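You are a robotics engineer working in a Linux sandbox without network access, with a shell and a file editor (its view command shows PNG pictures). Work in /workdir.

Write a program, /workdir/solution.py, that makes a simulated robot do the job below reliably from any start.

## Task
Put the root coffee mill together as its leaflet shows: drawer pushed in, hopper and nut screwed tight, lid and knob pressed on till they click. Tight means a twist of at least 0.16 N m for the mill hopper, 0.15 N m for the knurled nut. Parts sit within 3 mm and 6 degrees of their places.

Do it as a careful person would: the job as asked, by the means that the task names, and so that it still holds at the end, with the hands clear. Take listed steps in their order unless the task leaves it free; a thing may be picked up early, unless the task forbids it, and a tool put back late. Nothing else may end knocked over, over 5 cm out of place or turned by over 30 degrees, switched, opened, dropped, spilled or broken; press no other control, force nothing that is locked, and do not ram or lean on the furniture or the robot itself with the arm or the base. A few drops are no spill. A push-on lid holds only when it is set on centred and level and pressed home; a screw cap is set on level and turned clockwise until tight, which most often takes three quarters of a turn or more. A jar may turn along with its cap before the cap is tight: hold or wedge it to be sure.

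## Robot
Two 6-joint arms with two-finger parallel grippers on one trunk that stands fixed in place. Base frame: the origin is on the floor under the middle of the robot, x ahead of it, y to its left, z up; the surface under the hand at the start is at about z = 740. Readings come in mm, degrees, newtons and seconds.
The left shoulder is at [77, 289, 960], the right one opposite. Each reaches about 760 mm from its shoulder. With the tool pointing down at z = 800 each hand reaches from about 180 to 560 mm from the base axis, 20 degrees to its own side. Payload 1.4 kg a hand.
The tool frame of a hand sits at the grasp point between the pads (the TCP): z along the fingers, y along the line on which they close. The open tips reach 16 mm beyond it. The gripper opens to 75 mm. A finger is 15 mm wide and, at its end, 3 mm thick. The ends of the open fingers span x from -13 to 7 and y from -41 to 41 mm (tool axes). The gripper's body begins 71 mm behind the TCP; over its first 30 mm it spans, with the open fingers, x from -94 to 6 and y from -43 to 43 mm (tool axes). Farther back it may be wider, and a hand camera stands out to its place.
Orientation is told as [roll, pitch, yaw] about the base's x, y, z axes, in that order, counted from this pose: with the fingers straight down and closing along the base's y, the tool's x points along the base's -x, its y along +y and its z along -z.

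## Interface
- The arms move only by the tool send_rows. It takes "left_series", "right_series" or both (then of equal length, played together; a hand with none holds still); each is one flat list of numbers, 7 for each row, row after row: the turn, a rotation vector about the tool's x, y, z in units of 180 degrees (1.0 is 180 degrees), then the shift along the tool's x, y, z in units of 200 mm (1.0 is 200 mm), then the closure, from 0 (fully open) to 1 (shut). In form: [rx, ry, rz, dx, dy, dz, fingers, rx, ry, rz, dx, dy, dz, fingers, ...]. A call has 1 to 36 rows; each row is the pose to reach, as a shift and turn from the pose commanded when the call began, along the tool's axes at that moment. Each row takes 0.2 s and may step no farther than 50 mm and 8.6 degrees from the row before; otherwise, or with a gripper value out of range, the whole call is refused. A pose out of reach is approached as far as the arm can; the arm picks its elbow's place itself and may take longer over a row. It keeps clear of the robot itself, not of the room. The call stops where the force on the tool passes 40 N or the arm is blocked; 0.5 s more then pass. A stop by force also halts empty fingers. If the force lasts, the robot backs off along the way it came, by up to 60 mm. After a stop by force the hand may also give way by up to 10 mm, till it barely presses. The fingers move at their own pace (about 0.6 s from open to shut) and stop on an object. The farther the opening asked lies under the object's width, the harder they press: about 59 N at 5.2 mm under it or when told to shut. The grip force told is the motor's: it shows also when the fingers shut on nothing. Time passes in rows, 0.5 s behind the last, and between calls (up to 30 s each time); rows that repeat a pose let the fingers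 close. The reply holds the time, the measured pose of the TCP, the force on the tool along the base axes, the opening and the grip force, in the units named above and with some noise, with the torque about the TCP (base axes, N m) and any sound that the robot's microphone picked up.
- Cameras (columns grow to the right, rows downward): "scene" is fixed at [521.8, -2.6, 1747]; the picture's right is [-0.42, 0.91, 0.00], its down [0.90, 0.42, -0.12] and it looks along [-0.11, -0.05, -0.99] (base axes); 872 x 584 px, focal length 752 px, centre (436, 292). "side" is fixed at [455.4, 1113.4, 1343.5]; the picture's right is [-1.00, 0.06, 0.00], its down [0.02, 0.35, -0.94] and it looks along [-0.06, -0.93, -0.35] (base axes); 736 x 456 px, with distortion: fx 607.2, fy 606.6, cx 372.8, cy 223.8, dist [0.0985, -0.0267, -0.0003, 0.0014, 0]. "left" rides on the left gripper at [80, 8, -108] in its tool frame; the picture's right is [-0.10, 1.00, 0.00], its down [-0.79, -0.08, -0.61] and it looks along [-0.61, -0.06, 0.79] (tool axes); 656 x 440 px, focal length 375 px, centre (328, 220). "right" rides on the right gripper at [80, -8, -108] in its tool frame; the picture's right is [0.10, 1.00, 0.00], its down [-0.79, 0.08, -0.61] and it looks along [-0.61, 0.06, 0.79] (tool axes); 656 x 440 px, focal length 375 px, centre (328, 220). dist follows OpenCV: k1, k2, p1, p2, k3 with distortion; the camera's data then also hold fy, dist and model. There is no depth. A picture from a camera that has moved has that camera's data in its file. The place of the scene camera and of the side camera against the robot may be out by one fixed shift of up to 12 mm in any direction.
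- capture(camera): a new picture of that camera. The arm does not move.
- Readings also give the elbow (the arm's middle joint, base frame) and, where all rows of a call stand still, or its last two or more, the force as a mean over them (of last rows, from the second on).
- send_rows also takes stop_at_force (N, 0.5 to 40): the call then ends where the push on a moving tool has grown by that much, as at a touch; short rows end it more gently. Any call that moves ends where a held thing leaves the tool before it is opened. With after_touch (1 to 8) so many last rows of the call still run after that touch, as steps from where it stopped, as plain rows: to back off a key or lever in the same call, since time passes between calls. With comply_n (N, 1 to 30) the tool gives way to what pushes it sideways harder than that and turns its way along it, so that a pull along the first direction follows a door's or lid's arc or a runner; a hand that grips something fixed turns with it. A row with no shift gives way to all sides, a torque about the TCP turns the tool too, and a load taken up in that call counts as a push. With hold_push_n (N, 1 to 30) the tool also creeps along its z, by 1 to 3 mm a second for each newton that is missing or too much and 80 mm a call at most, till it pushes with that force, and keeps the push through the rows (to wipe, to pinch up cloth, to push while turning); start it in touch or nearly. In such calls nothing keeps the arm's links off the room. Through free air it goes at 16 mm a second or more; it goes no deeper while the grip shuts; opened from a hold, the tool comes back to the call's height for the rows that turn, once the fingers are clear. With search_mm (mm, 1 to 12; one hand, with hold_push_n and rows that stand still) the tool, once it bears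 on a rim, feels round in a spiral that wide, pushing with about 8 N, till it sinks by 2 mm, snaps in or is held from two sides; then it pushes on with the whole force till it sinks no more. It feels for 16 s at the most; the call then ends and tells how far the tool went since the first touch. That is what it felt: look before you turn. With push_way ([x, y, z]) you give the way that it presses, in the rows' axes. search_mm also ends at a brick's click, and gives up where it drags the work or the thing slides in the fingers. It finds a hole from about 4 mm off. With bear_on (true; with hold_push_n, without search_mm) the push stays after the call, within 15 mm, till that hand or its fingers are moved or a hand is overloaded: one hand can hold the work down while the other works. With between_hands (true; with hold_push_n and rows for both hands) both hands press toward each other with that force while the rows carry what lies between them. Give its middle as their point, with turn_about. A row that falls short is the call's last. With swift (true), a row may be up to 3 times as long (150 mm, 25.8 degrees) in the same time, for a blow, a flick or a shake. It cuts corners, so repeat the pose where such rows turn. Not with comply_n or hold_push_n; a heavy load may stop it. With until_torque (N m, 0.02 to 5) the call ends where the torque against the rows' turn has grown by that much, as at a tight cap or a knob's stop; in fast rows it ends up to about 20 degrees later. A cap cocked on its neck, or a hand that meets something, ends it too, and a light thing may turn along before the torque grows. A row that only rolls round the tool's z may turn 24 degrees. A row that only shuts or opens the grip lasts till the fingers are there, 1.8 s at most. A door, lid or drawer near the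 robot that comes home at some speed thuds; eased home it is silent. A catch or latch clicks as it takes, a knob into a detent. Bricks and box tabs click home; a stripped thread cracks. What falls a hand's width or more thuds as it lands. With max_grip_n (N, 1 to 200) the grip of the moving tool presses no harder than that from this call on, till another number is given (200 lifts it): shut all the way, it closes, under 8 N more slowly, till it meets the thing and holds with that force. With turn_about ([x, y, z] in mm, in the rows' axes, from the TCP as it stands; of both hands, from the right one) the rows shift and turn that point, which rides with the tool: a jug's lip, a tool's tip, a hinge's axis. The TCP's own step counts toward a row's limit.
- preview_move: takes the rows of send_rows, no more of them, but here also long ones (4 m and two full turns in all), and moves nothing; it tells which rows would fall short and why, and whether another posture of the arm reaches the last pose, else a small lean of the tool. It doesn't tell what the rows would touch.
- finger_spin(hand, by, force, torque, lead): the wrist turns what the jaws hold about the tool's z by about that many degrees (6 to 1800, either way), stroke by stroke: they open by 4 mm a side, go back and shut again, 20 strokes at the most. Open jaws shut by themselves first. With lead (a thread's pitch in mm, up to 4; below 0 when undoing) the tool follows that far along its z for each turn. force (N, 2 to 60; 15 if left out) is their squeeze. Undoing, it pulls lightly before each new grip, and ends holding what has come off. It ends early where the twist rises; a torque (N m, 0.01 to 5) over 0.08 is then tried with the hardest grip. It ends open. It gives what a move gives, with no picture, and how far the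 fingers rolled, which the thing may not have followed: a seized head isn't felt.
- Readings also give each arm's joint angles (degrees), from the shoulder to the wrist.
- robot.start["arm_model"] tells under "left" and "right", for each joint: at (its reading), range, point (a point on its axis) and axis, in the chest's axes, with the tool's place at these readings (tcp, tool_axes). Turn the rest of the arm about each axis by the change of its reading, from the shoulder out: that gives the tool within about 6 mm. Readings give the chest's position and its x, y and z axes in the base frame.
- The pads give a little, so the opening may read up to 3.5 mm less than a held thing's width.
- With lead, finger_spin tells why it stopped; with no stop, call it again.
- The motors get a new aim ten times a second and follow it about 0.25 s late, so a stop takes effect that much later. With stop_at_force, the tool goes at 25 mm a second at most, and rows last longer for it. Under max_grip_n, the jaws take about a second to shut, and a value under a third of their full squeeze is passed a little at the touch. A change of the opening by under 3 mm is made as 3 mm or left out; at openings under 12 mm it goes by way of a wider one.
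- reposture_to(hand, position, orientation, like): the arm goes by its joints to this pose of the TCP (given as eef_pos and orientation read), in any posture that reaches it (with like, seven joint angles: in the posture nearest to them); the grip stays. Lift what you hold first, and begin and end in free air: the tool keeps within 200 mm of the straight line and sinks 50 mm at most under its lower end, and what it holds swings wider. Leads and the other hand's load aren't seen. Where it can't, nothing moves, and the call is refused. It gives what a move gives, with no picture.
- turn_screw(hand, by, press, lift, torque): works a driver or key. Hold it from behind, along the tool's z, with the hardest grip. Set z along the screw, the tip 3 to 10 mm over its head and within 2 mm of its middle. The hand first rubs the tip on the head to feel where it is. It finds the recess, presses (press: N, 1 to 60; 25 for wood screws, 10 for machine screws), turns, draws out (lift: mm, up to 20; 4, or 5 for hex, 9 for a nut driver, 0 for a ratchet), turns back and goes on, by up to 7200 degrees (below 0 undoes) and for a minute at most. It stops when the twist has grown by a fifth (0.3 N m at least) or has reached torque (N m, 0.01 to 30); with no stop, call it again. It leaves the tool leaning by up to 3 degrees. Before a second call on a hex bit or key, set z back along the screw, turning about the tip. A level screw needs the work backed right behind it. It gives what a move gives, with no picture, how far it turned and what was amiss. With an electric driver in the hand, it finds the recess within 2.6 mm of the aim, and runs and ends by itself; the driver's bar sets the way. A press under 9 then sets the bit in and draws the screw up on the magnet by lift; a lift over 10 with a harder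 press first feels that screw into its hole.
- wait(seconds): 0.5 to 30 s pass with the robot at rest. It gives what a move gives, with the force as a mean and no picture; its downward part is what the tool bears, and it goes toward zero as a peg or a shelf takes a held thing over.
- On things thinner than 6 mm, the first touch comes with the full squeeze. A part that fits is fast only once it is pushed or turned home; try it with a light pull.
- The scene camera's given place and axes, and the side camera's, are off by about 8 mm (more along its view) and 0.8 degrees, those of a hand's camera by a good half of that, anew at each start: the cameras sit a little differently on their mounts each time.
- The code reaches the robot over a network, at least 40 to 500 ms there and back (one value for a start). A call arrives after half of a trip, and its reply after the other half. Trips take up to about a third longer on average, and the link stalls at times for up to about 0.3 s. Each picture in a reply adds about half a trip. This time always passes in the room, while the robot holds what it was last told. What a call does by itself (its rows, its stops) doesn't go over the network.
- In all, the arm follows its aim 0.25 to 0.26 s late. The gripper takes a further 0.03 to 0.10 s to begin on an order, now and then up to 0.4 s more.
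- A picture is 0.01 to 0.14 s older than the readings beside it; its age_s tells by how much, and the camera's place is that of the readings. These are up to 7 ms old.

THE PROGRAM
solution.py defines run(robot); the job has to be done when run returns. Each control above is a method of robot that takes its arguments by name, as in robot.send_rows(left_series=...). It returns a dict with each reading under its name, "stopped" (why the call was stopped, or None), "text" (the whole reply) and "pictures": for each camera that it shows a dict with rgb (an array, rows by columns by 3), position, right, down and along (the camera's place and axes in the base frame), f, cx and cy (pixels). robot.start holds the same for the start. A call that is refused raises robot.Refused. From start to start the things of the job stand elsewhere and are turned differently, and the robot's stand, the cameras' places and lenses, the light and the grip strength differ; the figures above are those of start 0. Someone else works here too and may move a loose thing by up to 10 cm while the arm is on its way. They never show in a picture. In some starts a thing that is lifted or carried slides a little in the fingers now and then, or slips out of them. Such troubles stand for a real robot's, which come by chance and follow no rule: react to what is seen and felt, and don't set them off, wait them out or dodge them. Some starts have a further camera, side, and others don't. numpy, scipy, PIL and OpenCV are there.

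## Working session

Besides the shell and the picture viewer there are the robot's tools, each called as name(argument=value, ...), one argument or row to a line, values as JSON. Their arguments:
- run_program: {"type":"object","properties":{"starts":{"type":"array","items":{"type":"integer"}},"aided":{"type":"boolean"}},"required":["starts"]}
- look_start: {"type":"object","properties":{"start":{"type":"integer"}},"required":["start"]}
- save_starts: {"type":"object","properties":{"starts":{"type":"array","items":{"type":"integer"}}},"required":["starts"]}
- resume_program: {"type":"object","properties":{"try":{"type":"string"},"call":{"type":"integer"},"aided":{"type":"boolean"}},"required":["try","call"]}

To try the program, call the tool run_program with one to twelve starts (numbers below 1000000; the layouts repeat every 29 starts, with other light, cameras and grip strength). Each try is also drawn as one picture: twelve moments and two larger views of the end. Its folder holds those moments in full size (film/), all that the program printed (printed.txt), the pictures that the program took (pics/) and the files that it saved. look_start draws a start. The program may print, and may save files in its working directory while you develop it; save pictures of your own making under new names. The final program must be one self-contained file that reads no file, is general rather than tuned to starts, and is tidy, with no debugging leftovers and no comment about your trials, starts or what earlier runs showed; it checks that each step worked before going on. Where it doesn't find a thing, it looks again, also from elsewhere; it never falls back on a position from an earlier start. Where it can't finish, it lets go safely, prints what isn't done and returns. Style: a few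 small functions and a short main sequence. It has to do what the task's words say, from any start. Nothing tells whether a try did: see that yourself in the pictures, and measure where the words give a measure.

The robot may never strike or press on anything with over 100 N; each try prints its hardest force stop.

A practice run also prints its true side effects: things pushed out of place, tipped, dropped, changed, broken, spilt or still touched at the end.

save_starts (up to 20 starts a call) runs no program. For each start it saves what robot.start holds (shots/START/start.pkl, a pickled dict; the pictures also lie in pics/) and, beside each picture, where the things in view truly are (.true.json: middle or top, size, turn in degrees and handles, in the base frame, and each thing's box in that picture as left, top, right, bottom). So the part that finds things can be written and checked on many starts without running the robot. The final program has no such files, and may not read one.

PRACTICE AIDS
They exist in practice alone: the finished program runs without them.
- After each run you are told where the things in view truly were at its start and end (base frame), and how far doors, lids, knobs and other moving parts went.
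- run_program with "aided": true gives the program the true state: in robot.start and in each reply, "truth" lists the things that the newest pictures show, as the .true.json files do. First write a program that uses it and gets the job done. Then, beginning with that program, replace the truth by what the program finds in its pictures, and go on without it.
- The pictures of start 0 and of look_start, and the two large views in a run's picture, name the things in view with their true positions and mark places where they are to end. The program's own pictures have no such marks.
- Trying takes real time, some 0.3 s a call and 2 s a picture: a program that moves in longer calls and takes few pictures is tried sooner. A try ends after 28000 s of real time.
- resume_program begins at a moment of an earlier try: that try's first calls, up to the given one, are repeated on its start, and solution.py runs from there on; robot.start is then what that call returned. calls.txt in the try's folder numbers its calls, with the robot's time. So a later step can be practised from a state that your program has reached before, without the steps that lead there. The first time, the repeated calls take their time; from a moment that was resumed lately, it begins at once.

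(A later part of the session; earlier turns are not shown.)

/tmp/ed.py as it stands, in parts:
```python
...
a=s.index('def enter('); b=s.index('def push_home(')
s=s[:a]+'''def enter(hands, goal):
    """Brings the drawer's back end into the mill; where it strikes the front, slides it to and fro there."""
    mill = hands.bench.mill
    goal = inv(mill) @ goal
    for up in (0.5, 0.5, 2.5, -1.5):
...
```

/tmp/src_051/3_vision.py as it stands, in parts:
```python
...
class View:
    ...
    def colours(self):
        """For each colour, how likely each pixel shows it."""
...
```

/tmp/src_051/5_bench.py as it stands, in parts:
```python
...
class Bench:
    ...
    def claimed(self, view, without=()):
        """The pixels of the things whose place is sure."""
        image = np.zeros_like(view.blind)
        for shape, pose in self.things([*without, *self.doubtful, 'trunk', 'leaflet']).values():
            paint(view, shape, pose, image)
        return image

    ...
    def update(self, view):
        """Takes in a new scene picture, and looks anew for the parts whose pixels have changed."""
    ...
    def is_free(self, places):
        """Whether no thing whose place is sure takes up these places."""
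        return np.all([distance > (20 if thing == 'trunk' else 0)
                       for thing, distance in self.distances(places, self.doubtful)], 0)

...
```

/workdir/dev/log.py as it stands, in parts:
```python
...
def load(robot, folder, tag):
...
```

View /tmp/a.png

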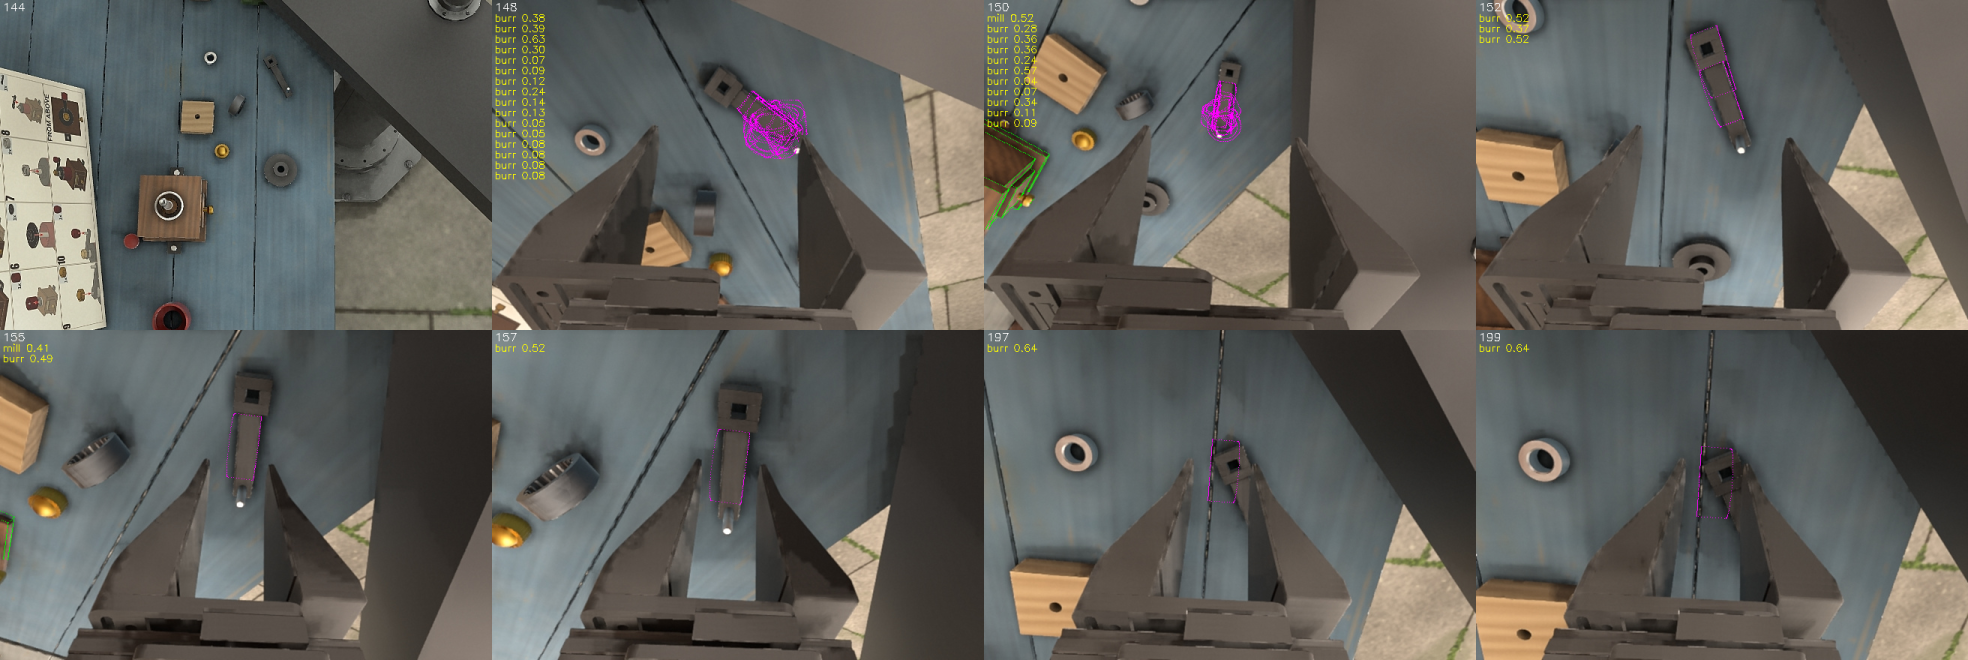

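```bash
cd /workdir; grep -v "  fit \|follow\|AT \[" runs/051_start187/dbg.txt | head -40 | cut -c1-150; cat dev/ck.py; python3 - <<'E'
import pickle,numpy as np
np.set_printoptions(precision=1,suppress=True)
for t in (0,1,2):
    d=pickle.load(open(f'runs/051_start187/ck_{t}.pkl','rb')); print(t,{k:v[:3,3] for k,v in d['bench']['loose'].items()}, d['bench']['doubtful'])
E
ls runs/051_start187; cat src/3_vision.py
```

```text
[17] t=68 STEP slide_in drawer
[17] CARRY drawer left pitch 30 30 cost 2.2 tip 10 SEAT
[22] t=90 descend
[30] t=115 take
[50] t=165 leave drawer
[61] t=202 check drawer
[62]    SEEN drawer [18.7 -0.3 11.4] [ 0. -0.] yaw -0.1
[62] t=202 STEP set_on spindle
[62] CARRY spindle right pitch 23 23 cost 1.4 tip 55 SEAT
[67] t=228 descend
[74] t=250 take
[79] t=268 lower spindle
[94] t=328 leave spindle
[97] t=339 check spindle
[98]    SEEN spindle [ 0.1  0.1 65. ] [-0.1 -0.6] yaw -74.9
[98] t=339 STEP set_on burr
[98] CARRY burr right pitch 30 30 cost 2.6 tip 7 SEAT
[100] t=347 descend
[107] t=366 take
[112] EVENT {'stopped': 'stopped in row 9 (right hand): the held thing left the tool; the commanded pose is now the measured one', 'heard': 'thud'}
[112] TROUBLE the right arm did not arrive: stopped in row 9 (right hand): the held thing left the tool; the commanded pose is now the measured one
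[112] t=379 recover
[115] t=387 survey
[118]    DOUBTFUL {'burr'}
[118] t=396 survey
[119]    DOUBTFUL {'burr'}
[125]    EXAM burr True [ 522.4 -222.1  747.8] -> [ 521.9 -222.4  748.3] tilt 178
[125] CARRY burr right pitch 48 -48 cost 36.9 tip 2 ('aside', array([ 292.9, -127.1]), 86)
[127] t=435 descend
[133] t=451 take
[135] t=457 put_down
[141] t=476 survey
[144]    DOUBTFUL {'burr'}
[150]    EXAM burr True [ 220.4 -137.5  758.7] -> [ 229.3 -114.   758.9] tilt 91
[150] CARRY burr right pitch 3 33 cost 15.9 tip 13 ('aside', array([433.5,  10.7]), 46)
[152] t=536 descend
[158] t=552 take
[159] TROUBLE the fingers missed the burr
[159] t=553 recover
[161] t=558 survey
"""ck.get(folder, tag) -> G, hands from a checkpoint with the current sol.py"""
import os,types,sys,glob
def get(folder,tag):
    os.makedirs('/tmp/fake',exist_ok=True); os.chdir('/tmp/fake')
    G={'__name__':'fake'}; exec(compile(open('/workdir/dev/sol.py').read(),'/workdir/dev/sol.py','exec'),G)
    H=dict(G); src=open('/workdir/dev/log.py').read(); H.update(_pk=__import__('pickle'),_H=[]); exec(src[src.index('def load('):],H)
    return G,H['load'](types.SimpleNamespace(start={}),folder,tag)
0 {'lid': array([341.1,   7.3, 740. ]), 'nut': array([394. , -89.6, 740. ]), 'spacer': array([ 288. , -231.4,  740. ]), 'drawer': array([555.4, 121.7, 740. ]), 'burr': array([ 432.1, -244. ,  740. ]), 'knob': array([618.3, -81.8, 740. ]), 'spindle': array([ 384.3, -165.3,  742. ]), 'crank': array([ 213.7, -150.5,  740. ]), 'hopper': array([656.7,  64.8, 740. ])} set()
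1 {'lid': array([341.1,   7.3, 740. ]), 'nut': array([394. , -89.6, 740. ]), 'spacer': array([ 288. , -231.4,  740. ]), 'burr': array([ 432.1, -244. ,  740. ]), 'knob': array([618.3, -81.8, 740. ]), 'spindle': array([ 384.3, -165.3,  742. ]), 'crank': array([ 213.7, -150.5,  740. ]), 'hopper': array([656.7,  64.8, 740. ])} set()
2 {'lid': array([341.1,   7.3, 740. ]), 'nut': array([394. , -89.6, 740. ]), 'spacer': array([ 288. , -231.4,  740. ]), 'burr': array([ 432.1, -244. ,  740. ]), 'knob': array([618.3, -81.8, 740. ]), 'crank': array([ 213.7, -150.5,  740. ]), 'hopper': array([656.7,  64.8, 740. ])} set()
calls.txt
ck_0.pkl
ck_1.pkl
ck_10.pkl
ck_2.pkl
dbg.txt
film
film.png
fits.pkl
log.pkl
pics
printed.txt
solution.py

# ---------------------------------------------------------------- pictures

# log red/blue, log green/blue and log brightness against the table's paint, and their spread
COLOURS = {'table': ((0, 0, -0.1), (0.07, 0.05, 0.4)), 'dark': ((0.1, 0.03, -1.2), (0.25, 0.15, 0.4)),
           'iron': ((0.24, 0.08, -0.4), (0.08, 0.05, 0.35)), 'steel': ((0.26, 0.1, 0.5), (0.13, 0.07, 0.35)),
           'wood': ((0.64, 0.29, -0.2), (0.16, 0.09, 0.5)), 'red': ((0.95, 0.1, -0.5), (0.3, 0.09, 0.6)),
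           'gold': ((1.15, 0.76, -0.1), (0.35, 0.22, 0.6))}


class View:
    """A picture with its camera's pose; blind marks the pixels that the hand itself covers."""

    def __init__(self, picture, pose=None):
        self.rgb = np.asarray(picture['rgb'], np.float32)
        self.focal, self.centre = picture['f'], np.array([picture['cx'], picture['cy']]) - 0.5
        self.pose = pose
        if pose is None:
            self.pose = shift(*picture['position'])
            self.pose[:3, :3] = np.array([picture['right'], picture['down'], picture['along']]).T
        self.blind = np.zeros(self.rgb.shape[:2], np.uint8)
        self._slopes, self._colours = {}, None

    def pixels(self, points):
        local = apply(inv(self.pose), points)
        return local[..., :2] / np.maximum(local[..., 2:], 10) * self.focal + self.centre

    def rays(self, pixels):
        rays = np.c_[(pixels - self.centre) / self.focal, np.ones(len(pixels))] @ self.pose[:3, :3].T
        return rays / norm(rays, axis=1, keepdims=True)

    def on_level(self, pixels, z):
        rays = self.rays(pixels)
        return self.pose[:3, 3] + rays * (z - self.pose[2, 3]) / rays[:, 2:]

    def sample(self, image, pixels, outside=0):
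        maps = pixels.astype(np.float32).reshape(len(pixels), -1, 2)
        return cv2.remap(image, maps, None, cv2.INTER_LINEAR, borderValue=outside)

    def sees(self, points):
        return self.sample(self.blind, self.pixels(points), outside=1)[:, 0] == 0

    def contrast(self, pixels, normals, blur=0.7):
        """Slope of the colours across an edge: all of it, and its excess over the slope along the edge."""
        if blur not in self._slopes:
            smooth = cv2.GaussianBlur(np.sqrt(self.rgb + 8), (0, 0), blur)
            self._slopes[blur] = [cv2.Scharr(smooth, -1, i, 1 - i) * blur / 22 for i in (1, 0)]
        gx, gy = (self.sample(slope, pixels) for slope in self._slopes[blur])
        nx, ny = normals.T.astype(np.float32)[:, :, None, None]
        across, along = norm(gx * nx + gy * ny, axis=2), norm(gx * ny - gy * nx, axis=2)
        return across, np.maximum(across - along, 0)

    def changes(self, before):
        """The pixels that differ from an earlier picture of the same fixed camera."""
        step = np.subtract(*(np.log(cv2.GaussianBlur(view.rgb, (0, 0), 1.2) + 15) for view in (self, before)))
        step = abs(step - np.median(step, (0, 1))).max(2)
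        return step > 0.08 + 3 * np.median(step)

    def colours(self):
        """For each colour, how likely each pixel shows it."""
        if self._colours is None:
            log = np.log(cv2.GaussianBlur(self.rgb, (0, 0), 0.8) + 6)
            tone = np.dstack([log[..., 0] - log[..., 2], log[..., 1] - log[..., 2], log.mean(2)])
            lit = tone[tone[..., 2] > np.percentile(tone[..., 2], 20)][::7]
            paint = np.percentile(lit, 6, axis=0)
            for _ in range(4):
                paint = np.median(lit[abs(lit[:, 0] - paint[0]) < 0.07], axis=0)
            odds = {name: np.exp(-0.5 * (((tone - paint - mean) / spread) ** 2).sum(2)).astype(np.float32)
                    for name, (mean, spread) in COLOURS.items()}
            total = sum(odds.values()) + 0.005
            self._colours = {name: odd / total for name, odd in odds.items()}
        return self._colours


class HandView(View):
    """A picture of a hand camera. What lies between the pads is hidden only by the fronts of the fingers."""

    def __init__(self, picture, mount, gap):
        super().__init__(picture, mount)
        self.mount, self.gap, self.fronts = mount, gap, self.blind.copy()
        for points in [*fingers(gap), RAIL]:
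            fill(self.blind, self.pixels(points), 1)
            fill(self.fronts, self.pixels(points[points[:, 0] > 0]), 1)
        self.blind, self.fronts = (cv2.dilate(mask, np.ones((size, size), np.uint8))
                                   for mask, size in ((self.blind, 7), (self.fronts, 5)))

    def sees(self, points):
        between = abs(apply(self.mount @ inv(self.pose), points)[:, 1]) < self.gap / 2
        return super().sees(points) | between & (self.sample(self.fronts, self.pixels(points), outside=1)[:, 0] == 0)


def fill(image, pixels, value):
    hull = cv2.convexHull(np.round(np.clip(pixels, -2000, 3000) * 16).astype(np.int32))
    cv2.fillConvexPoly(image, hull, value, shift=4)


def paint(view, shape, pose, image, corner=(0, 0)):
    """Draws a shape into an image as numbers of colours, counted from 1. A steel ring's wall mirrors any colour."""
    names = [None, *COLOURS, 'any']
    level = stands(pose) or len(shape) == 1 and tilt_of(pose) > 155
    for solid in shape:
        patches = [(solid.corners(), solid.colour)]
        if 'h' in getattr(solid, 'rims', '') and solid.colour != 'red' and level:
            face, hole = (circle(r, solid.z[int(stands(pose))])[:, :3] for r in (solid.radius[1], 0.85 * solid.hole))
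            patches = [(solid.corners(), solid.colour.replace('steel', 'any')), (face, solid.colour), (hole, 'dark')]
        for points, colour in patches:
            fill(image, view.pixels(apply(pose, points)) - corner, names.index(colour))


def silhouette(view, shape, pose):
    image = np.zeros_like(view.blind)
    paint(view, shape, pose, image)
    return image > 0


def likeness(view, shape, pose, slack, level=True):
    """How well a shape's colours match near this pose: (score, better pose), moved level or across the view."""
    scale = view.focal / norm(pose[:3, 3] - view.pose[:3, 3])
    pixels = view.pixels(apply(pose, corners_of(shape)))
    rim, slack = int(7 * scale) + 1, int(slack * scale) + 1
    low, high = np.floor(pixels.min(0)).astype(int) - rim, np.ceil(pixels.max(0)).astype(int) + rim
    if (high - low).max() > 700:
        return 0.0, pose
    drawn = np.zeros((high - low)[::-1], np.uint8)
    paint(view, shape, pose, drawn, low)
    around = cv2.distanceTransform((drawn == 0).astype(np.uint8), cv2.DIST_L2, 3)
    window = np.dstack(np.meshgrid(*(np.arange(a - slack, b + slack) for a, b in zip(low, high))))
    known = 1 - view.sample(view.blind, window, outside=1).astype(np.float32)
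    colours = view.colours()

    def share(image, region):
        image = known * view.sample(image, window) + 0.4 * (1 - known)
        return cv2.matchTemplate(image, region.astype(np.float32), cv2.TM_CCORR) / region.sum()

    regions = {name: drawn == 1 + i for i, name in enumerate(COLOURS) if (drawn == 1 + i).any()}
    weights = {name: np.sqrt(region.sum()) for name, region in regions.items()}
    images = {**colours, 'dark': colours['dark'] + 0.6 * (colours['table'] + colours['iron']),
              'iron': colours['iron'] + 0.5 * colours['dark']}
    inside = sum(weights[name] * share(images[name], region) for name, region in regions.items())
    outside = share(0.5 * (1 + colours['table'] - colours[shape[0].colour]), (around > 1) & (around < rim))
    _, score, _, best = cv2.minMaxLoc(inside / sum(weights.values()) * outside)
    middle = apply(pose, [middle_of(shape)])
    pixel, eye = view.pixels(middle) + best - slack, view.pose[:3, 3]
    place = view.on_level(pixel, middle[0, 2]) if level else eye + view.rays(pixel) * norm(middle - eye)
    return score, shift_by((place - middle)[0]) @ pose


def search(view, shape, near, radius, turns, claimed=0):
    """Scores and poses of a shape on the table by its colours, best first; turns are the ways in which it may lie."""
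    narrow, wide = sorted(np.ptp(apply(turns[0], corners_of(shape))[:, :2], axis=0))
    main = [solid for solid in shape if solid.colour == shape[0].colour]
    level = np.median(apply(resting(shape, near, turns), [middle_of(main)])[..., 2])
    steps = np.arange(-radius, radius + 1, 2.0)
    grid = np.dstack([*np.meshgrid(near[0] + steps, near[1] + steps), np.full((len(steps),) * 2, level)])
    colours, pixels = view.colours(), view.pixels(grid)
    wanted = view.sample(colours[shape[0].colour] * ((view.blind | claimed) == 0), pixels)
    table = view.sample(colours['table'], pixels)
    response = cv2.GaussianBlur(wanted, (0, 0), narrow / 7) * (cv2.GaussianBlur(table, (0, 0), wide / 3) + 2 / radius)
    peaks = (response == cv2.dilate(response, np.ones((11, 11)))) & (response > 0.02)

    def likeliest(place, options, slack):
        return max((likeness(view, shape, pose, slack) for pose in resting(shape, place, options)), key=first)

    places = grid[peaks][np.argsort(-response[peaks])[:14 + 200 // len(turns)]]
    found = sorted((likeliest(place, turns, wide / 3 + 4) for place in places), key=first, reverse=True)[:5]
    for yaws in [(-7, 0, 7), (-3, 0, 3)] if len(turns) > 1 else [(0,)] * 2:
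        found = [likeliest(apply(pose, [middle_of(shape)])[0], spin('z', yaws) @ pose, 6) for _, pose in found]
    return sorted(found, key=first, reverse=True)


@dataclass
class Fit:
    pose: np.ndarray
    certainty: np.ndarray    # information matrix of a small move in the thing's own axes
    support: float           # share of its visible edge points that the picture confirms
    count: int               # number of visible edge points


def merit(found):
    return (found.support - 0.3) * found.count


def edges_in_view(view, shape, pose, others):
    eye = view.pose[:3, 3]
    edges = shape if isinstance(shape, np.ndarray) else outline(shape, apply(inv(pose), [eye])[0])
    points = apply(pose, edges[:, :3])
    solids = [] if isinstance(shape, np.ndarray) else [(shape, pose)]
    return edges[view.sees(points) & ~hidden(points, eye, solids + list(others))]


def project_edges(view, edges, pose):
    """Pixels and normals of edge points, and how the pixels follow a small move of the thing."""
    pixels = view.pixels(apply(pose, edges[:, :3]))
    along = view.pixels(apply(pose, edges[:, :3] + 0.1 * edges[:, 3:])) - pixels
    normals = along[:, ::-1] * (1, -1) / (norm(along, axis=1, keepdims=True) + 1e-9)
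    moved = [view.pixels(apply(pose @ from_vector(0.01 * step), edges[:, :3])) for step in np.eye(6)]
    return pixels, normals, np.stack([(m - pixels) / 0.01 for m in moved], -1)


def nearest_edges(view, pixels, normals, width):
    """Distance to the likeliest edge along each normal, and its weight."""
    offsets = np.arange(-width - 1, width + 1.1, 0.5)
    slope, strength = view.contrast(pixels[:, None] + normals[:, None] * offsets[:, None], normals)
    peak = (slope[:, 1:-1] >= slope[:, :-2]) & (slope[:, 1:-1] > slope[:, 2:])
    strength = strength[:, 1:-1] * peak
    best = (strength / (strength + 0.25) * np.exp(-0.5 * (offsets[1:-1] / (0.6 * width)) ** 2)).argmax(1)
    rows = np.arange(len(best))
    left, top, right = (slope[rows, best + i] for i in range(3))
    distance = offsets[best + 1] + 0.25 * np.clip((right - left) / np.maximum(2 * top - left - right, 1e-6), -1, 1)
    strength = strength[rows, best] ** 2
    return distance, strength / (strength + 0.015) / (1 + (distance / max(0.6, width / 4)) ** 2) ** 1.5


def confirmed(view, shape, pose, others):
    """How much more of a shape's outline lies on edges of the picture than by chance."""
    edges = edges_in_view(view, shape, pose, others)
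    if len(edges) < 12:
        return 0.0
    pixels, normals, _ = project_edges(view, edges, pose)
    return (nearest_edges(view, pixels, normals, 4)[1] - 0.15).sum()


def rough_fit(view, edges, pose, doubt):
    """Random search within the doubt for the move that lays most edge points on edges."""
    random = np.random.default_rng(0)
    pixels, normals, follow = project_edges(view, edges[::len(edges) // 160 + 1], pose)
    mean, cover = np.zeros(6), doubt
    for blur in (3, 3, 1.5, 1.5, 1.5, 0.7):
        moves = np.vstack([mean, random.multivariate_normal(mean, cover, 1200)])
        strength = view.contrast(pixels[:, None] + np.einsum('nik,mk->nmi', follow, moves), normals, blur)[1]
        score = (strength / (strength + 0.2)).mean(0) - 0.003 * (moves @ inv(doubt) * moves).sum(1)
        best = moves[np.argsort(-score)[:30]]
        mean, cover = best[:5].mean(0), np.cov(best.T) + 0.1 * cover
    return pose @ from_vector(best[0])


def spread(*sigmas):
    return np.diag(np.square(sigmas, dtype=float))


def fit(view, shape, guess, doubt, others=()):
    """Lays a shape's edges on the picture; doubt is the covariance of the guess in its own axes."""
    best = Fit(guess, np.zeros((6, 6)), 0.0, 0)
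    prior = inv(doubt)
    edges = edges_in_view(view, shape, guess, others)
    for pose in (guess, rough_fit(view, edges, guess, doubt)) if len(edges) > 12 else ():
        for step, width in enumerate((5, 4, 4, 3, 3, 2, 2, 2, 2)):
            if step % 3 == 0:
                edges = edges_in_view(view, shape, pose, others)
            if len(edges) <= 12:
                break
            pixels, normals, follow = project_edges(view, edges, pose)
            distance, weight = nearest_edges(view, pixels, normals, width)
            rows = np.einsum('ni,nik->nk', normals, follow)
            certainty = rows.T @ (rows * weight[:, None])
            pull = rows.T @ (weight * distance) + prior @ to_vector(inv(pose) @ guess)
            pose = pose @ from_vector(np.linalg.solve(certainty + prior, pull))
        else:
            best = max(best, Fit(pose, certainty, weight.mean(), len(edges)), key=lambda f: f.support)
    return best
```

```bash
cd /workdir; cat dev/rd.py; cat > /tmp/t187.py <<'E'
import sys; sys.path.insert(0,'/workdir/dev'); import ck, rd, cv2, numpy as np
np.set_printoptions(precision=1,suppress=True)
L=rd.load('/workdir/runs/051_start187',False)
G,h=ck.get('051_start187',2); b=h.bench
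def view(n):
    p=dict(L[n][2]['pictures']['scene']); p['rgb']=cv2.imdecode(np.frombuffer(p['rgb'],np.uint8),1)[...,::-1]; return G['View'](p)
print('crank',b.loose['crank'][:3,3],G['yaw_of'](b.loose['crank']))
b.doubtful.add('burr'); b.touched.add('burr')
b.update(view(118)); b.loose['burr']=G['resting'](G['SHAPES']['burr'],np.array([292.9,-127.1,0]),G['spin']('y',90))
v=view(144); b.update(v); print(b.doubtful)
cl=b.claimed(v)|b.still
for s,p in G['search'](v,G['SHAPES']['burr'],np.array([292.9,-127.1]),130,G['stances']('burr'),cl): print(round(s,2),G['centre']('burr',p),G['tilt_of'](p), b.is_free(G['centre']('burr',p)[None]))
im=v.rgb.astype(np.uint8).copy(); im2=im.copy(); im2[b.claimed(v)>0]//=2; im2[b.claimed(v)>0,0]+=100
c=np.hstack([im[60:330,330:600],im2[60:330,330:600],np.dstack([(255*v.colours()['iron']).astype(np.uint8)]*3)[60:330,330:600]])
cv2.imwrite('/tmp/a.png',cv2.resize(c,None,fx=2.4,fy=2.4)[...,::-1])
E
rm -f /tmp/a.png; OMP_NUM_THREADS=1 python3 /tmp/t187.py
```

```text
import pickle,cv2,numpy as np,glob
np.set_printoptions(precision=2,suppress=True,linewidth=170)
def load(run,img=True):
    p=glob.glob(f'/workdir/runs/{run:03d}_*')[0] if isinstance(run,int) else run
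    f=open(p+'/log.pkl','rb'); L=[]
    while True:
        try: n,kw,o=pickle.load(f)
        except EOFError: break
        for c,pc in o.get('pictures',{}).items():
            if img: pc['rgb']=np.ascontiguousarray(cv2.imdecode(np.frombuffer(pc['rgb'],np.uint8),1)[...,::-1])
        L.append((n,kw,o))
    return L
def sheet(ims,cols,path='/tmp/a.png',scale=1,bgr=False):
    h=max(i.shape[0] for i in ims); w=max(i.shape[1] for i in ims)
    rows=(len(ims)+cols-1)//cols; S=np.zeros((h*rows,w*cols,3),np.uint8)
    for k,i in enumerate(ims): S[k//cols*h:k//cols*h+i.shape[0],k%cols*w:k%cols*w+i.shape[1]]=i
    if scale!=1: S=cv2.resize(S,None,fx=scale,fy=scale,interpolation=cv2.INTER_AREA if scale<1 else cv2.INTER_CUBIC)
    cv2.imwrite(path,S if bgr else S[...,::-1])
crank [ 213.7 -150.5  740. ] 75.0
{'burr'}
0.55 [ 319.  -129.2  758.7] 90.0 [ True]
0.45 [358.7  -3.9 758.7] 90.0 [ True]
0.29 [ 279.9 -245.   747.8] 0.0 [ True]
0.27 [ 384.9 -218.7  747.8] 0.0 [ True]
0.27 [366.9 -90.5 747.8] 0.0 [ True]
```

```bash
cd /workdir; python3 - <<'E'
import pickle,numpy as np
np.set_printoptions(precision=1,suppress=True)
for t in (10,):
    d=pickle.load(open(f'runs/051_start187/ck_{t}.pkl','rb')); print(t,{k:v[:3,3] for k,v in d['bench']['loose'].items()}, d['bench']['doubtful'])
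E
awk '/^\[141\]/{p=1} p' runs/051_start187/dbg.txt | head -12 | cut -c1-150; grep -i "crank\|burr" runs/051_start187/calls.txt | head
```

```text
10 {'lid': array([341.1,   7.3, 740. ]), 'nut': array([394. , -89.6, 740. ]), 'spacer': array([ 288. , -231.4,  740. ]), 'knob': array([618.3, -81.8, 740. ]), 'crank': array([ 216.2, -160.1,  740. ]), 'hopper': array([656.7,  64.8, 740. ]), 'burr': array([ 225.4, -148.5,  758.9])} {'burr'}
[141]   follow r 3 miss [-1.5 -0.2  0.4] 
[141] t=476 survey
[143]   follow r 133 miss [0.1 1.6 0.7] 
[144]    DOUBTFUL {'burr'}
[147]   follow r 112 miss [ 1.8 -0.7 -0. ] 
[148]   fit mill s=0.00 n=0 d=[0. 0. 0. 0. 0. 0.]
[148]   fit burr s=0.38 n=234 d=[ -1.1  -3.   -1.6  -5.2 -10.9   8.7]
[148]   fit burr s=0.39 n=234 d=[ -0.8  -1.4   1.8  -5.2 -10.8   9.1]
[148]   fit burr s=0.63 n=189 d=[  2.1  -0.6   2.4   0.  -13.1 -16. ]
[148]   fit burr s=0.30 n=234 d=[  2.1   4.3  -1.1  -0.   -9.  -14.8]
[148]   fit burr s=0.07 n=242 d=[-2.8  2.8 -0.2 -1.2 -2.3 -0. ]
[148]   fit burr s=0.09 n=246 d=[-3.8  3.4  0.5  4.7  1.9  0. ]
```

View /tmp/a.png

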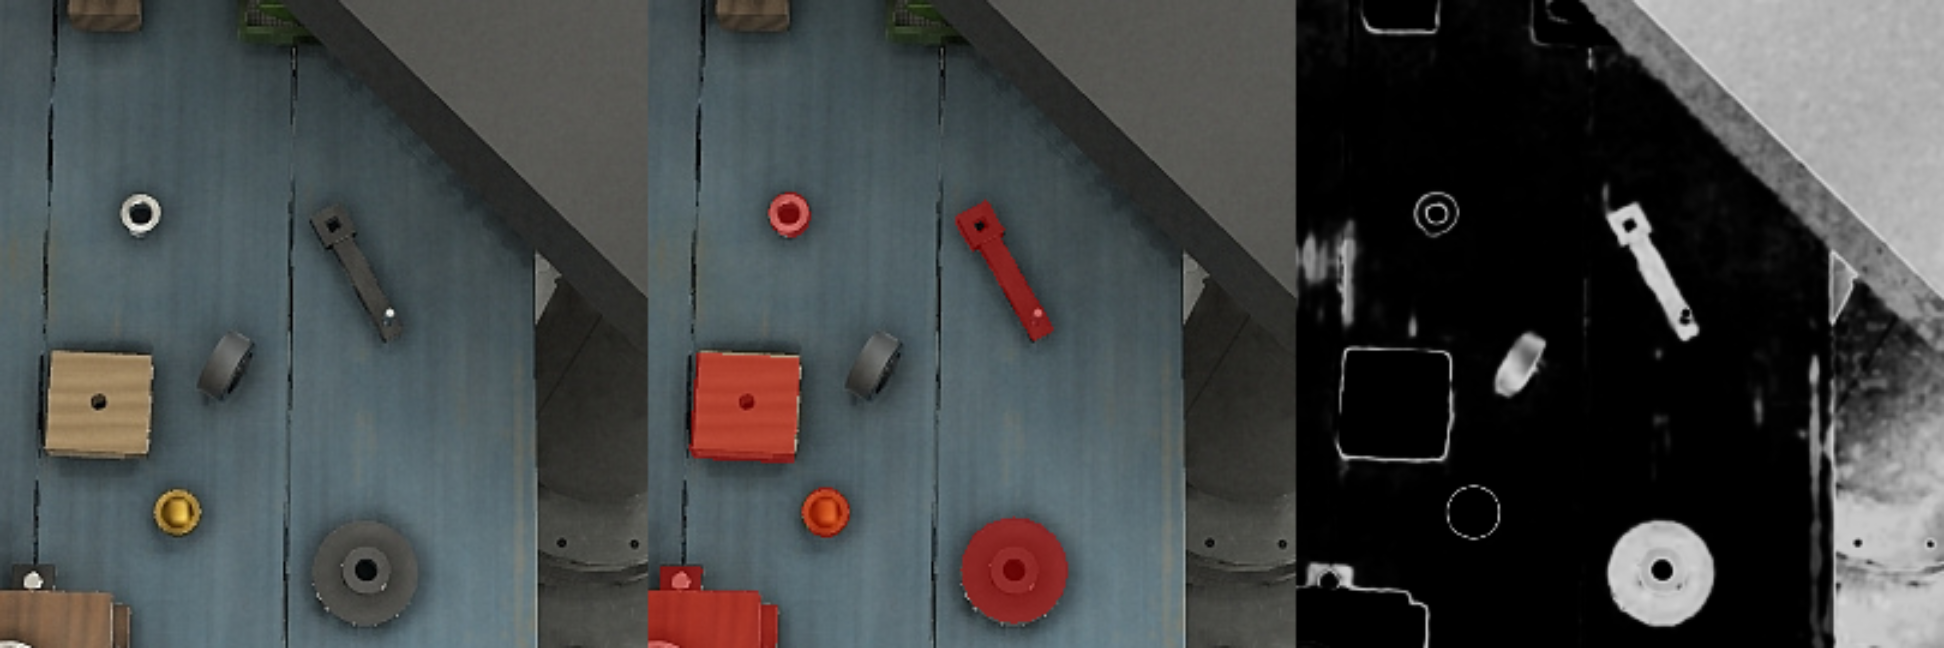

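```bash
cd /workdir; grep -v "  fit \|AT \[" runs/051_start194/dbg.txt | awk '/STEP set_on spindle/{p=1} p' | grep -n "spacer\|STEP\|TROUBLE\|CARRY" | head -60 | cut -c1-170; grep "CARRY\|STEP" runs/050_start165/dbg.txt | head -30
```

```text
1:[73] t=272 STEP set_on spindle
2:[73] CARRY spindle right pitch 15 15 cost 0.6 tip 55 SEAT
22:[103] t=374 STEP set_on burr
23:[103] CARRY burr right pitch 15 15 cost 1.8 tip 7 SEAT
46:[138] t=465 STEP screw_hopper hopper
47:[138] CARRY hopper right pitch 45 45 cost 4.1 tip 22 SEAT
116:[236] t=783 STEP press_on lid
117:[236] CARRY lid right pitch 15 15 cost 1.5 tip 10 SEAT
149:[282] t=930 STEP set_on spacer
150:[282] CARRY spacer right pitch -35 -35 cost 24.6 tip 2 ('aside', array([ 349.3, -232. ]), 0)
160:[294] TROUBLE the fingers missed the spacer
165:[299]    DOUBTFUL {'spacer'}
167:[300]    DOUBTFUL {'spacer'}
170:[306]    EXAM spacer False [ 247.1 -136.5  744.5] -> [ 233.  -141.4  751.3] tilt 93
173:[311]    EXAM spacer False [ 197.3 -113.4  744.5] -> [ 233.1 -137.   751.2] tilt 91
177:[319]    EXAM spacer False [548.    6.4 744.5] -> [543.9  12.9 751.3] tilt 132
185:[335]    EXAM spacer False [ 581.5 -267.5  751.1] -> [ 590.8 -259.   751.7] tilt 99
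187:[338]    EXAM spacer False [438.4 -72.4 744.5] -> [438.4 -72.4 744.5] tilt 0
191:[345]    EXAM spacer True [ 506.6 -355.7  751.1] -> [ 511.7 -345.1  751.6] tilt 82
192:[345] CARRY spacer right pitch 18 48 cost 17.3 tip 6 ('aside', array([466.8,  29.6]), 52)
197:[351] CARRY spacer right pitch 18 48 cost 15.0 tip 5 ('aside', array([443.2,  30. ]), 42)
202:[357] CARRY spacer right pitch 18 48 cost 15.2 tip 6 ('aside', array([395.2, -42. ]), 41)
207:[363] CARRY spacer right pitch 18 48 cost 15.9 tip 6 ('aside', array([395.2, -42. ]), 41)
212:[369] CARRY spacer right pitch 28 48 cost 18.5 tip 6 ('aside', array([394.8, -42.4]), 50)
217:[375] CARRY spacer right pitch 30 50 cost 20.6 tip 6 ('aside', array([394.8, -42.4]), 51)
222:[381] CARRY spacer right pitch 30 50 cost 20.5 tip 6 ('aside', array([394.8, -42.4]), 50)
227:[387] CARRY spacer right pitch 30 50 cost 20.1 tip 6 ('aside', array([394.8, -42.4]), 51)
232:[393] CARRY spacer right pitch 30 50 cost 20.2 tip 7 ('aside', array([394.8, -42.4]), 51)
237:[399] CARRY spacer right pitch 33 53 cost 22.7 tip 6 ('aside', array([394.8, -42.4]), 51)
242:[405] CARRY spacer right pitch 30 50 cost 21.8 tip 6 ('aside', array([394.8, -42.4]), 51)
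247:[411] CARRY spacer right pitch 30 50 cost 21.2 tip 6 ('aside', array([394.8, -42.4]), 51)
252:[417] TROUBLE the way for the spacer could not be cleared
257:[422]    DOUBTFUL {'spacer'}
259:[423]    DOUBTFUL {'spacer'}
262:[428]    EXAM spacer False [ 423.  -464.2  751.1] -> [ 419.4 -471.   751.3] tilt 93
264:[431]    EXAM spacer False [ 519.6 -344.   752.3] -> [ 519.6 -344.   752.3] tilt 71
268:[438]    EXAM spacer True [ 467.1 -402.3  751.1] -> [ 470.6 -409.4  751.9] tilt 71
269:[438] CARRY spacer right pitch 53 42 cost 77.2 tip 6 ('aside', array([370.3, -67.2]), 81)
274:[444] CARRY spacer right pitch 35 55 cost 24.6 tip 6 ('aside', array([419. , -18.5]), 50)
279:[450] CARRY spacer right pitch 35 55 cost 23.3 tip 6 ('aside', array([419. , -18.5]), 49)
284:[456] CARRY spacer right pitch 35 55 cost 23.9 tip 6 ('aside', array([419.1, -18.4]), 48)
289:[462] CARRY spacer right pitch 33 53 cost 25.1 tip 6 ('aside', array([419. , -18.5]), 48)
294:[468] CARRY spacer right pitch 35 55 cost 23.9 tip 6 ('aside', array([419. , -18.5]), 48)
299:[474] CARRY spacer right pitch 35 55 cost 23.1 tip 6 ('aside', array([419.1, -18.4]), 48)
304:[480] CARRY spacer right pitch 35 55 cost 23.7 tip 5 ('aside', array([419.1, -18.4]), 48)
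309:[486] CARRY spacer right pitch 35 55 cost 23.2 tip 5 ('aside', array([419. , -18.5]), 48)
314:[492] CARRY spacer right pitch 33 53 cost 25.8 tip 5 ('aside', array([419. , -18.5]), 48)
319:[498] CARRY spacer right pitch 33 53 cost 26.6 tip 5 ('aside', array([419. , -18.4]), 48)
324:[504] CARRY spacer right pitch 32 53 cost 26.2 tip 5 ('aside', array([419. , -18.4]), 48)
329:[510] TROUBLE the way for the spacer could not be cleared
335:[514] CARRY spacer right pitch 33 53 cost 30.7 tip 5 ('aside', array([491. ,  29.5]), 48)
340:[520] CARRY spacer right pitch 33 53 cost 29.8 tip 5 ('aside', array([491.1,  29.6]), 48)
345:[526] CARRY spacer right pitch 33 53 cost 27.4 tip 5 ('aside', array([491. ,  29.5]), 49)
350:[532] CARRY spacer right pitch 33 53 cost 27.2 tip 5 ('aside', array([467.1,  29.6]), 48)
355:[538] CARRY spacer right pitch 33 53 cost 28.1 tip 5 ('aside', array([491. ,  29.5]), 48)
360:[544] CARRY spacer right pitch 33 53 cost 27.3 tip 4 ('aside', array([491. ,  29.6]), 48)
365:[550] CARRY spacer right pitch 33 53 cost 25.9 tip 4 ('aside', array([491. ,  53.5]), 49)
370:[556] CARRY spacer right pitch 33 53 cost 25.0 tip 4 ('aside', array([467. ,  29.5]), 49)
375:[562] CARRY spacer right pitch 33 53 cost 25.2 tip 4 ('aside', array([467. ,  29.5]), 48)
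380:[568] CARRY spacer right pitch 33 53 cost 27.0 tip 4 ('aside', array([467. ,  29.5]), 49)
[17] t=65 STEP slide_in drawer
[17] CARRY knob right pitch 0 0 cost 2.9 tip 11 ('aside', array([ 350.2, -136.5]), 0)
[34] CARRY drawer left pitch 30 30 cost 1.8 tip 10 SEAT
[74] t=245 STEP set_on spindle
[74] CARRY spindle right pitch 15 15 cost 0.5 tip 55 SEAT
[103] t=365 STEP set_on burr
[103] CARRY burr right pitch 15 15 cost 1.8 tip 7 SEAT
[138] t=455 STEP screw_hopper hopper
[138] CARRY hopper right pitch 45 45 cost 4.1 tip 22 SEAT
[221] t=707 STEP press_on lid
[221] CARRY lid right pitch 15 15 cost 1.6 tip 10 SEAT
[259] t=816 STEP set_on spacer
[259] CARRY spacer left pitch -35 -35 cost 19.5 tip 2 ('aside', array([350.2, -64.5]), 0)
[279] CARRY spacer right pitch 23 23 cost 0.8 tip 2 SEAT
[310] t=983 STEP set_crank crank
[316] CARRY crank right pitch 23 23 cost 1.3 tip 1 SEAT
[346] t=1082 STEP screw_nut nut
[346] CARRY nut right pitch 53 53 cost 10.1 tip 4 SEAT
[533] t=1634 STEP press_knob knob
[548] CARRY knob right pitch 15 15 cost 0.4 tip 11 SEAT
[584] t=1799 STEP aim_crank crank
[586] t=1808 STEP let_go hands
```

```bash
cd /workdir; awk '/STEP set_on spacer/{p=1} p' runs/051_start194/dbg.txt | head -32 | cut -c1-150; rm -f /tmp/a.png; python3 dev/ov.py 051_start194 283:306 339:352 -k4 -s0.75; python3 - <<'E'
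import sys; sys.path.insert(0,'dev'); import rd
L=rd.load('runs/051_start194',False)
for n in range(284,297): print(n,L[n][0],L[n][2]['right_finger_gap'],L[n][2]['right_eef_pos'],L[n][2]['right_orientation'],L[n][2]['right_contact_force'])
E
```

```text
[282] t=930 STEP set_on spacer
[282] CARRY spacer right pitch -35 -35 cost 24.6 tip 2 ('aside', array([ 349.3, -232. ]), 0)
[283]   follow r 45 miss [ 0.7 -0.5  1.8] 
[284]   fit mill s=0.50 n=456 d=[-1.3  0.6 -1.6  0.3  0.1  0. ]
[284]   fit spacer s=0.49 n=157 d=[-0.6  1.8  0.   0.  -0.   0. ]
[284]   fit spacer s=0.49 n=157 d=[-0.1  0.6  0.   0.  -0.  -0. ]
[284]   fit spacer s=0.49 n=157 d=[-0.  -0.1  0.4  0.1  0.  -0. ]
[284] t=959 descend
[286]   follow r 34 miss [-0.6  0.4  1.5] 
[287]   fit mill s=0.00 n=0 d=[0. 0. 0. 0. 0. 0.]
[287]   fit spacer s=0.60 n=156 d=[-2.4  0.2  3.6  0.2  0.1  0. ]
[288]   follow r 5 miss [-3.7  0.4  0.3] 
[289]   fit mill s=0.00 n=0 d=[0. 0. 0. 0. 0. 0.]
[289]   fit spacer s=0.66 n=155 d=[-0.4  0.3  0.5  0.1 -0.   0. ]
[290]   follow r 0 miss [4.  0.1 1. ] 
[291]   follow r 0 miss [1.6 0.3 1.7] 
[292]   follow r 0 miss [ 2.1 -0.   0.6] 
[293]   follow r 0 miss [ 1.9 -0.1  1.4] 
[293] t=988 take
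[294] TROUBLE the fingers missed the spacer
[294] t=990 recover
[296]   follow r 8 miss [-1.9 -0.3 -0.5] 
[296] t=995 survey
[298]   follow r 111 miss [ 1.2  0.1 -2.3] 
[299]    DOUBTFUL {'spacer'}
[299] t=1006 survey
[300]    DOUBTFUL {'spacer'}
[303]   follow r 112 miss [-0.2 -0.2 -0.1] 
[304]   fit mill s=0.00 n=0 d=[0. 0. 0. 0. 0. 0.]
[304]   fit spacer s=0.03 n=156 d=[ 2.6 -2.1 -0.   1.  -0.3 -0. ]
[304]   fit spacer s=0.07 n=139 d=[-0.8 -4.  -0.  -2.6 -0.6 21.1]
[304]   fit spacer s=0.08 n=139 d=[ 2.2 -2.7  0.4 -2.6 -0.6 21.9]Traceback (most recent call last):
  File "<stdin>", line 3, in <module>
KeyError: 'right_finger_gap'
```

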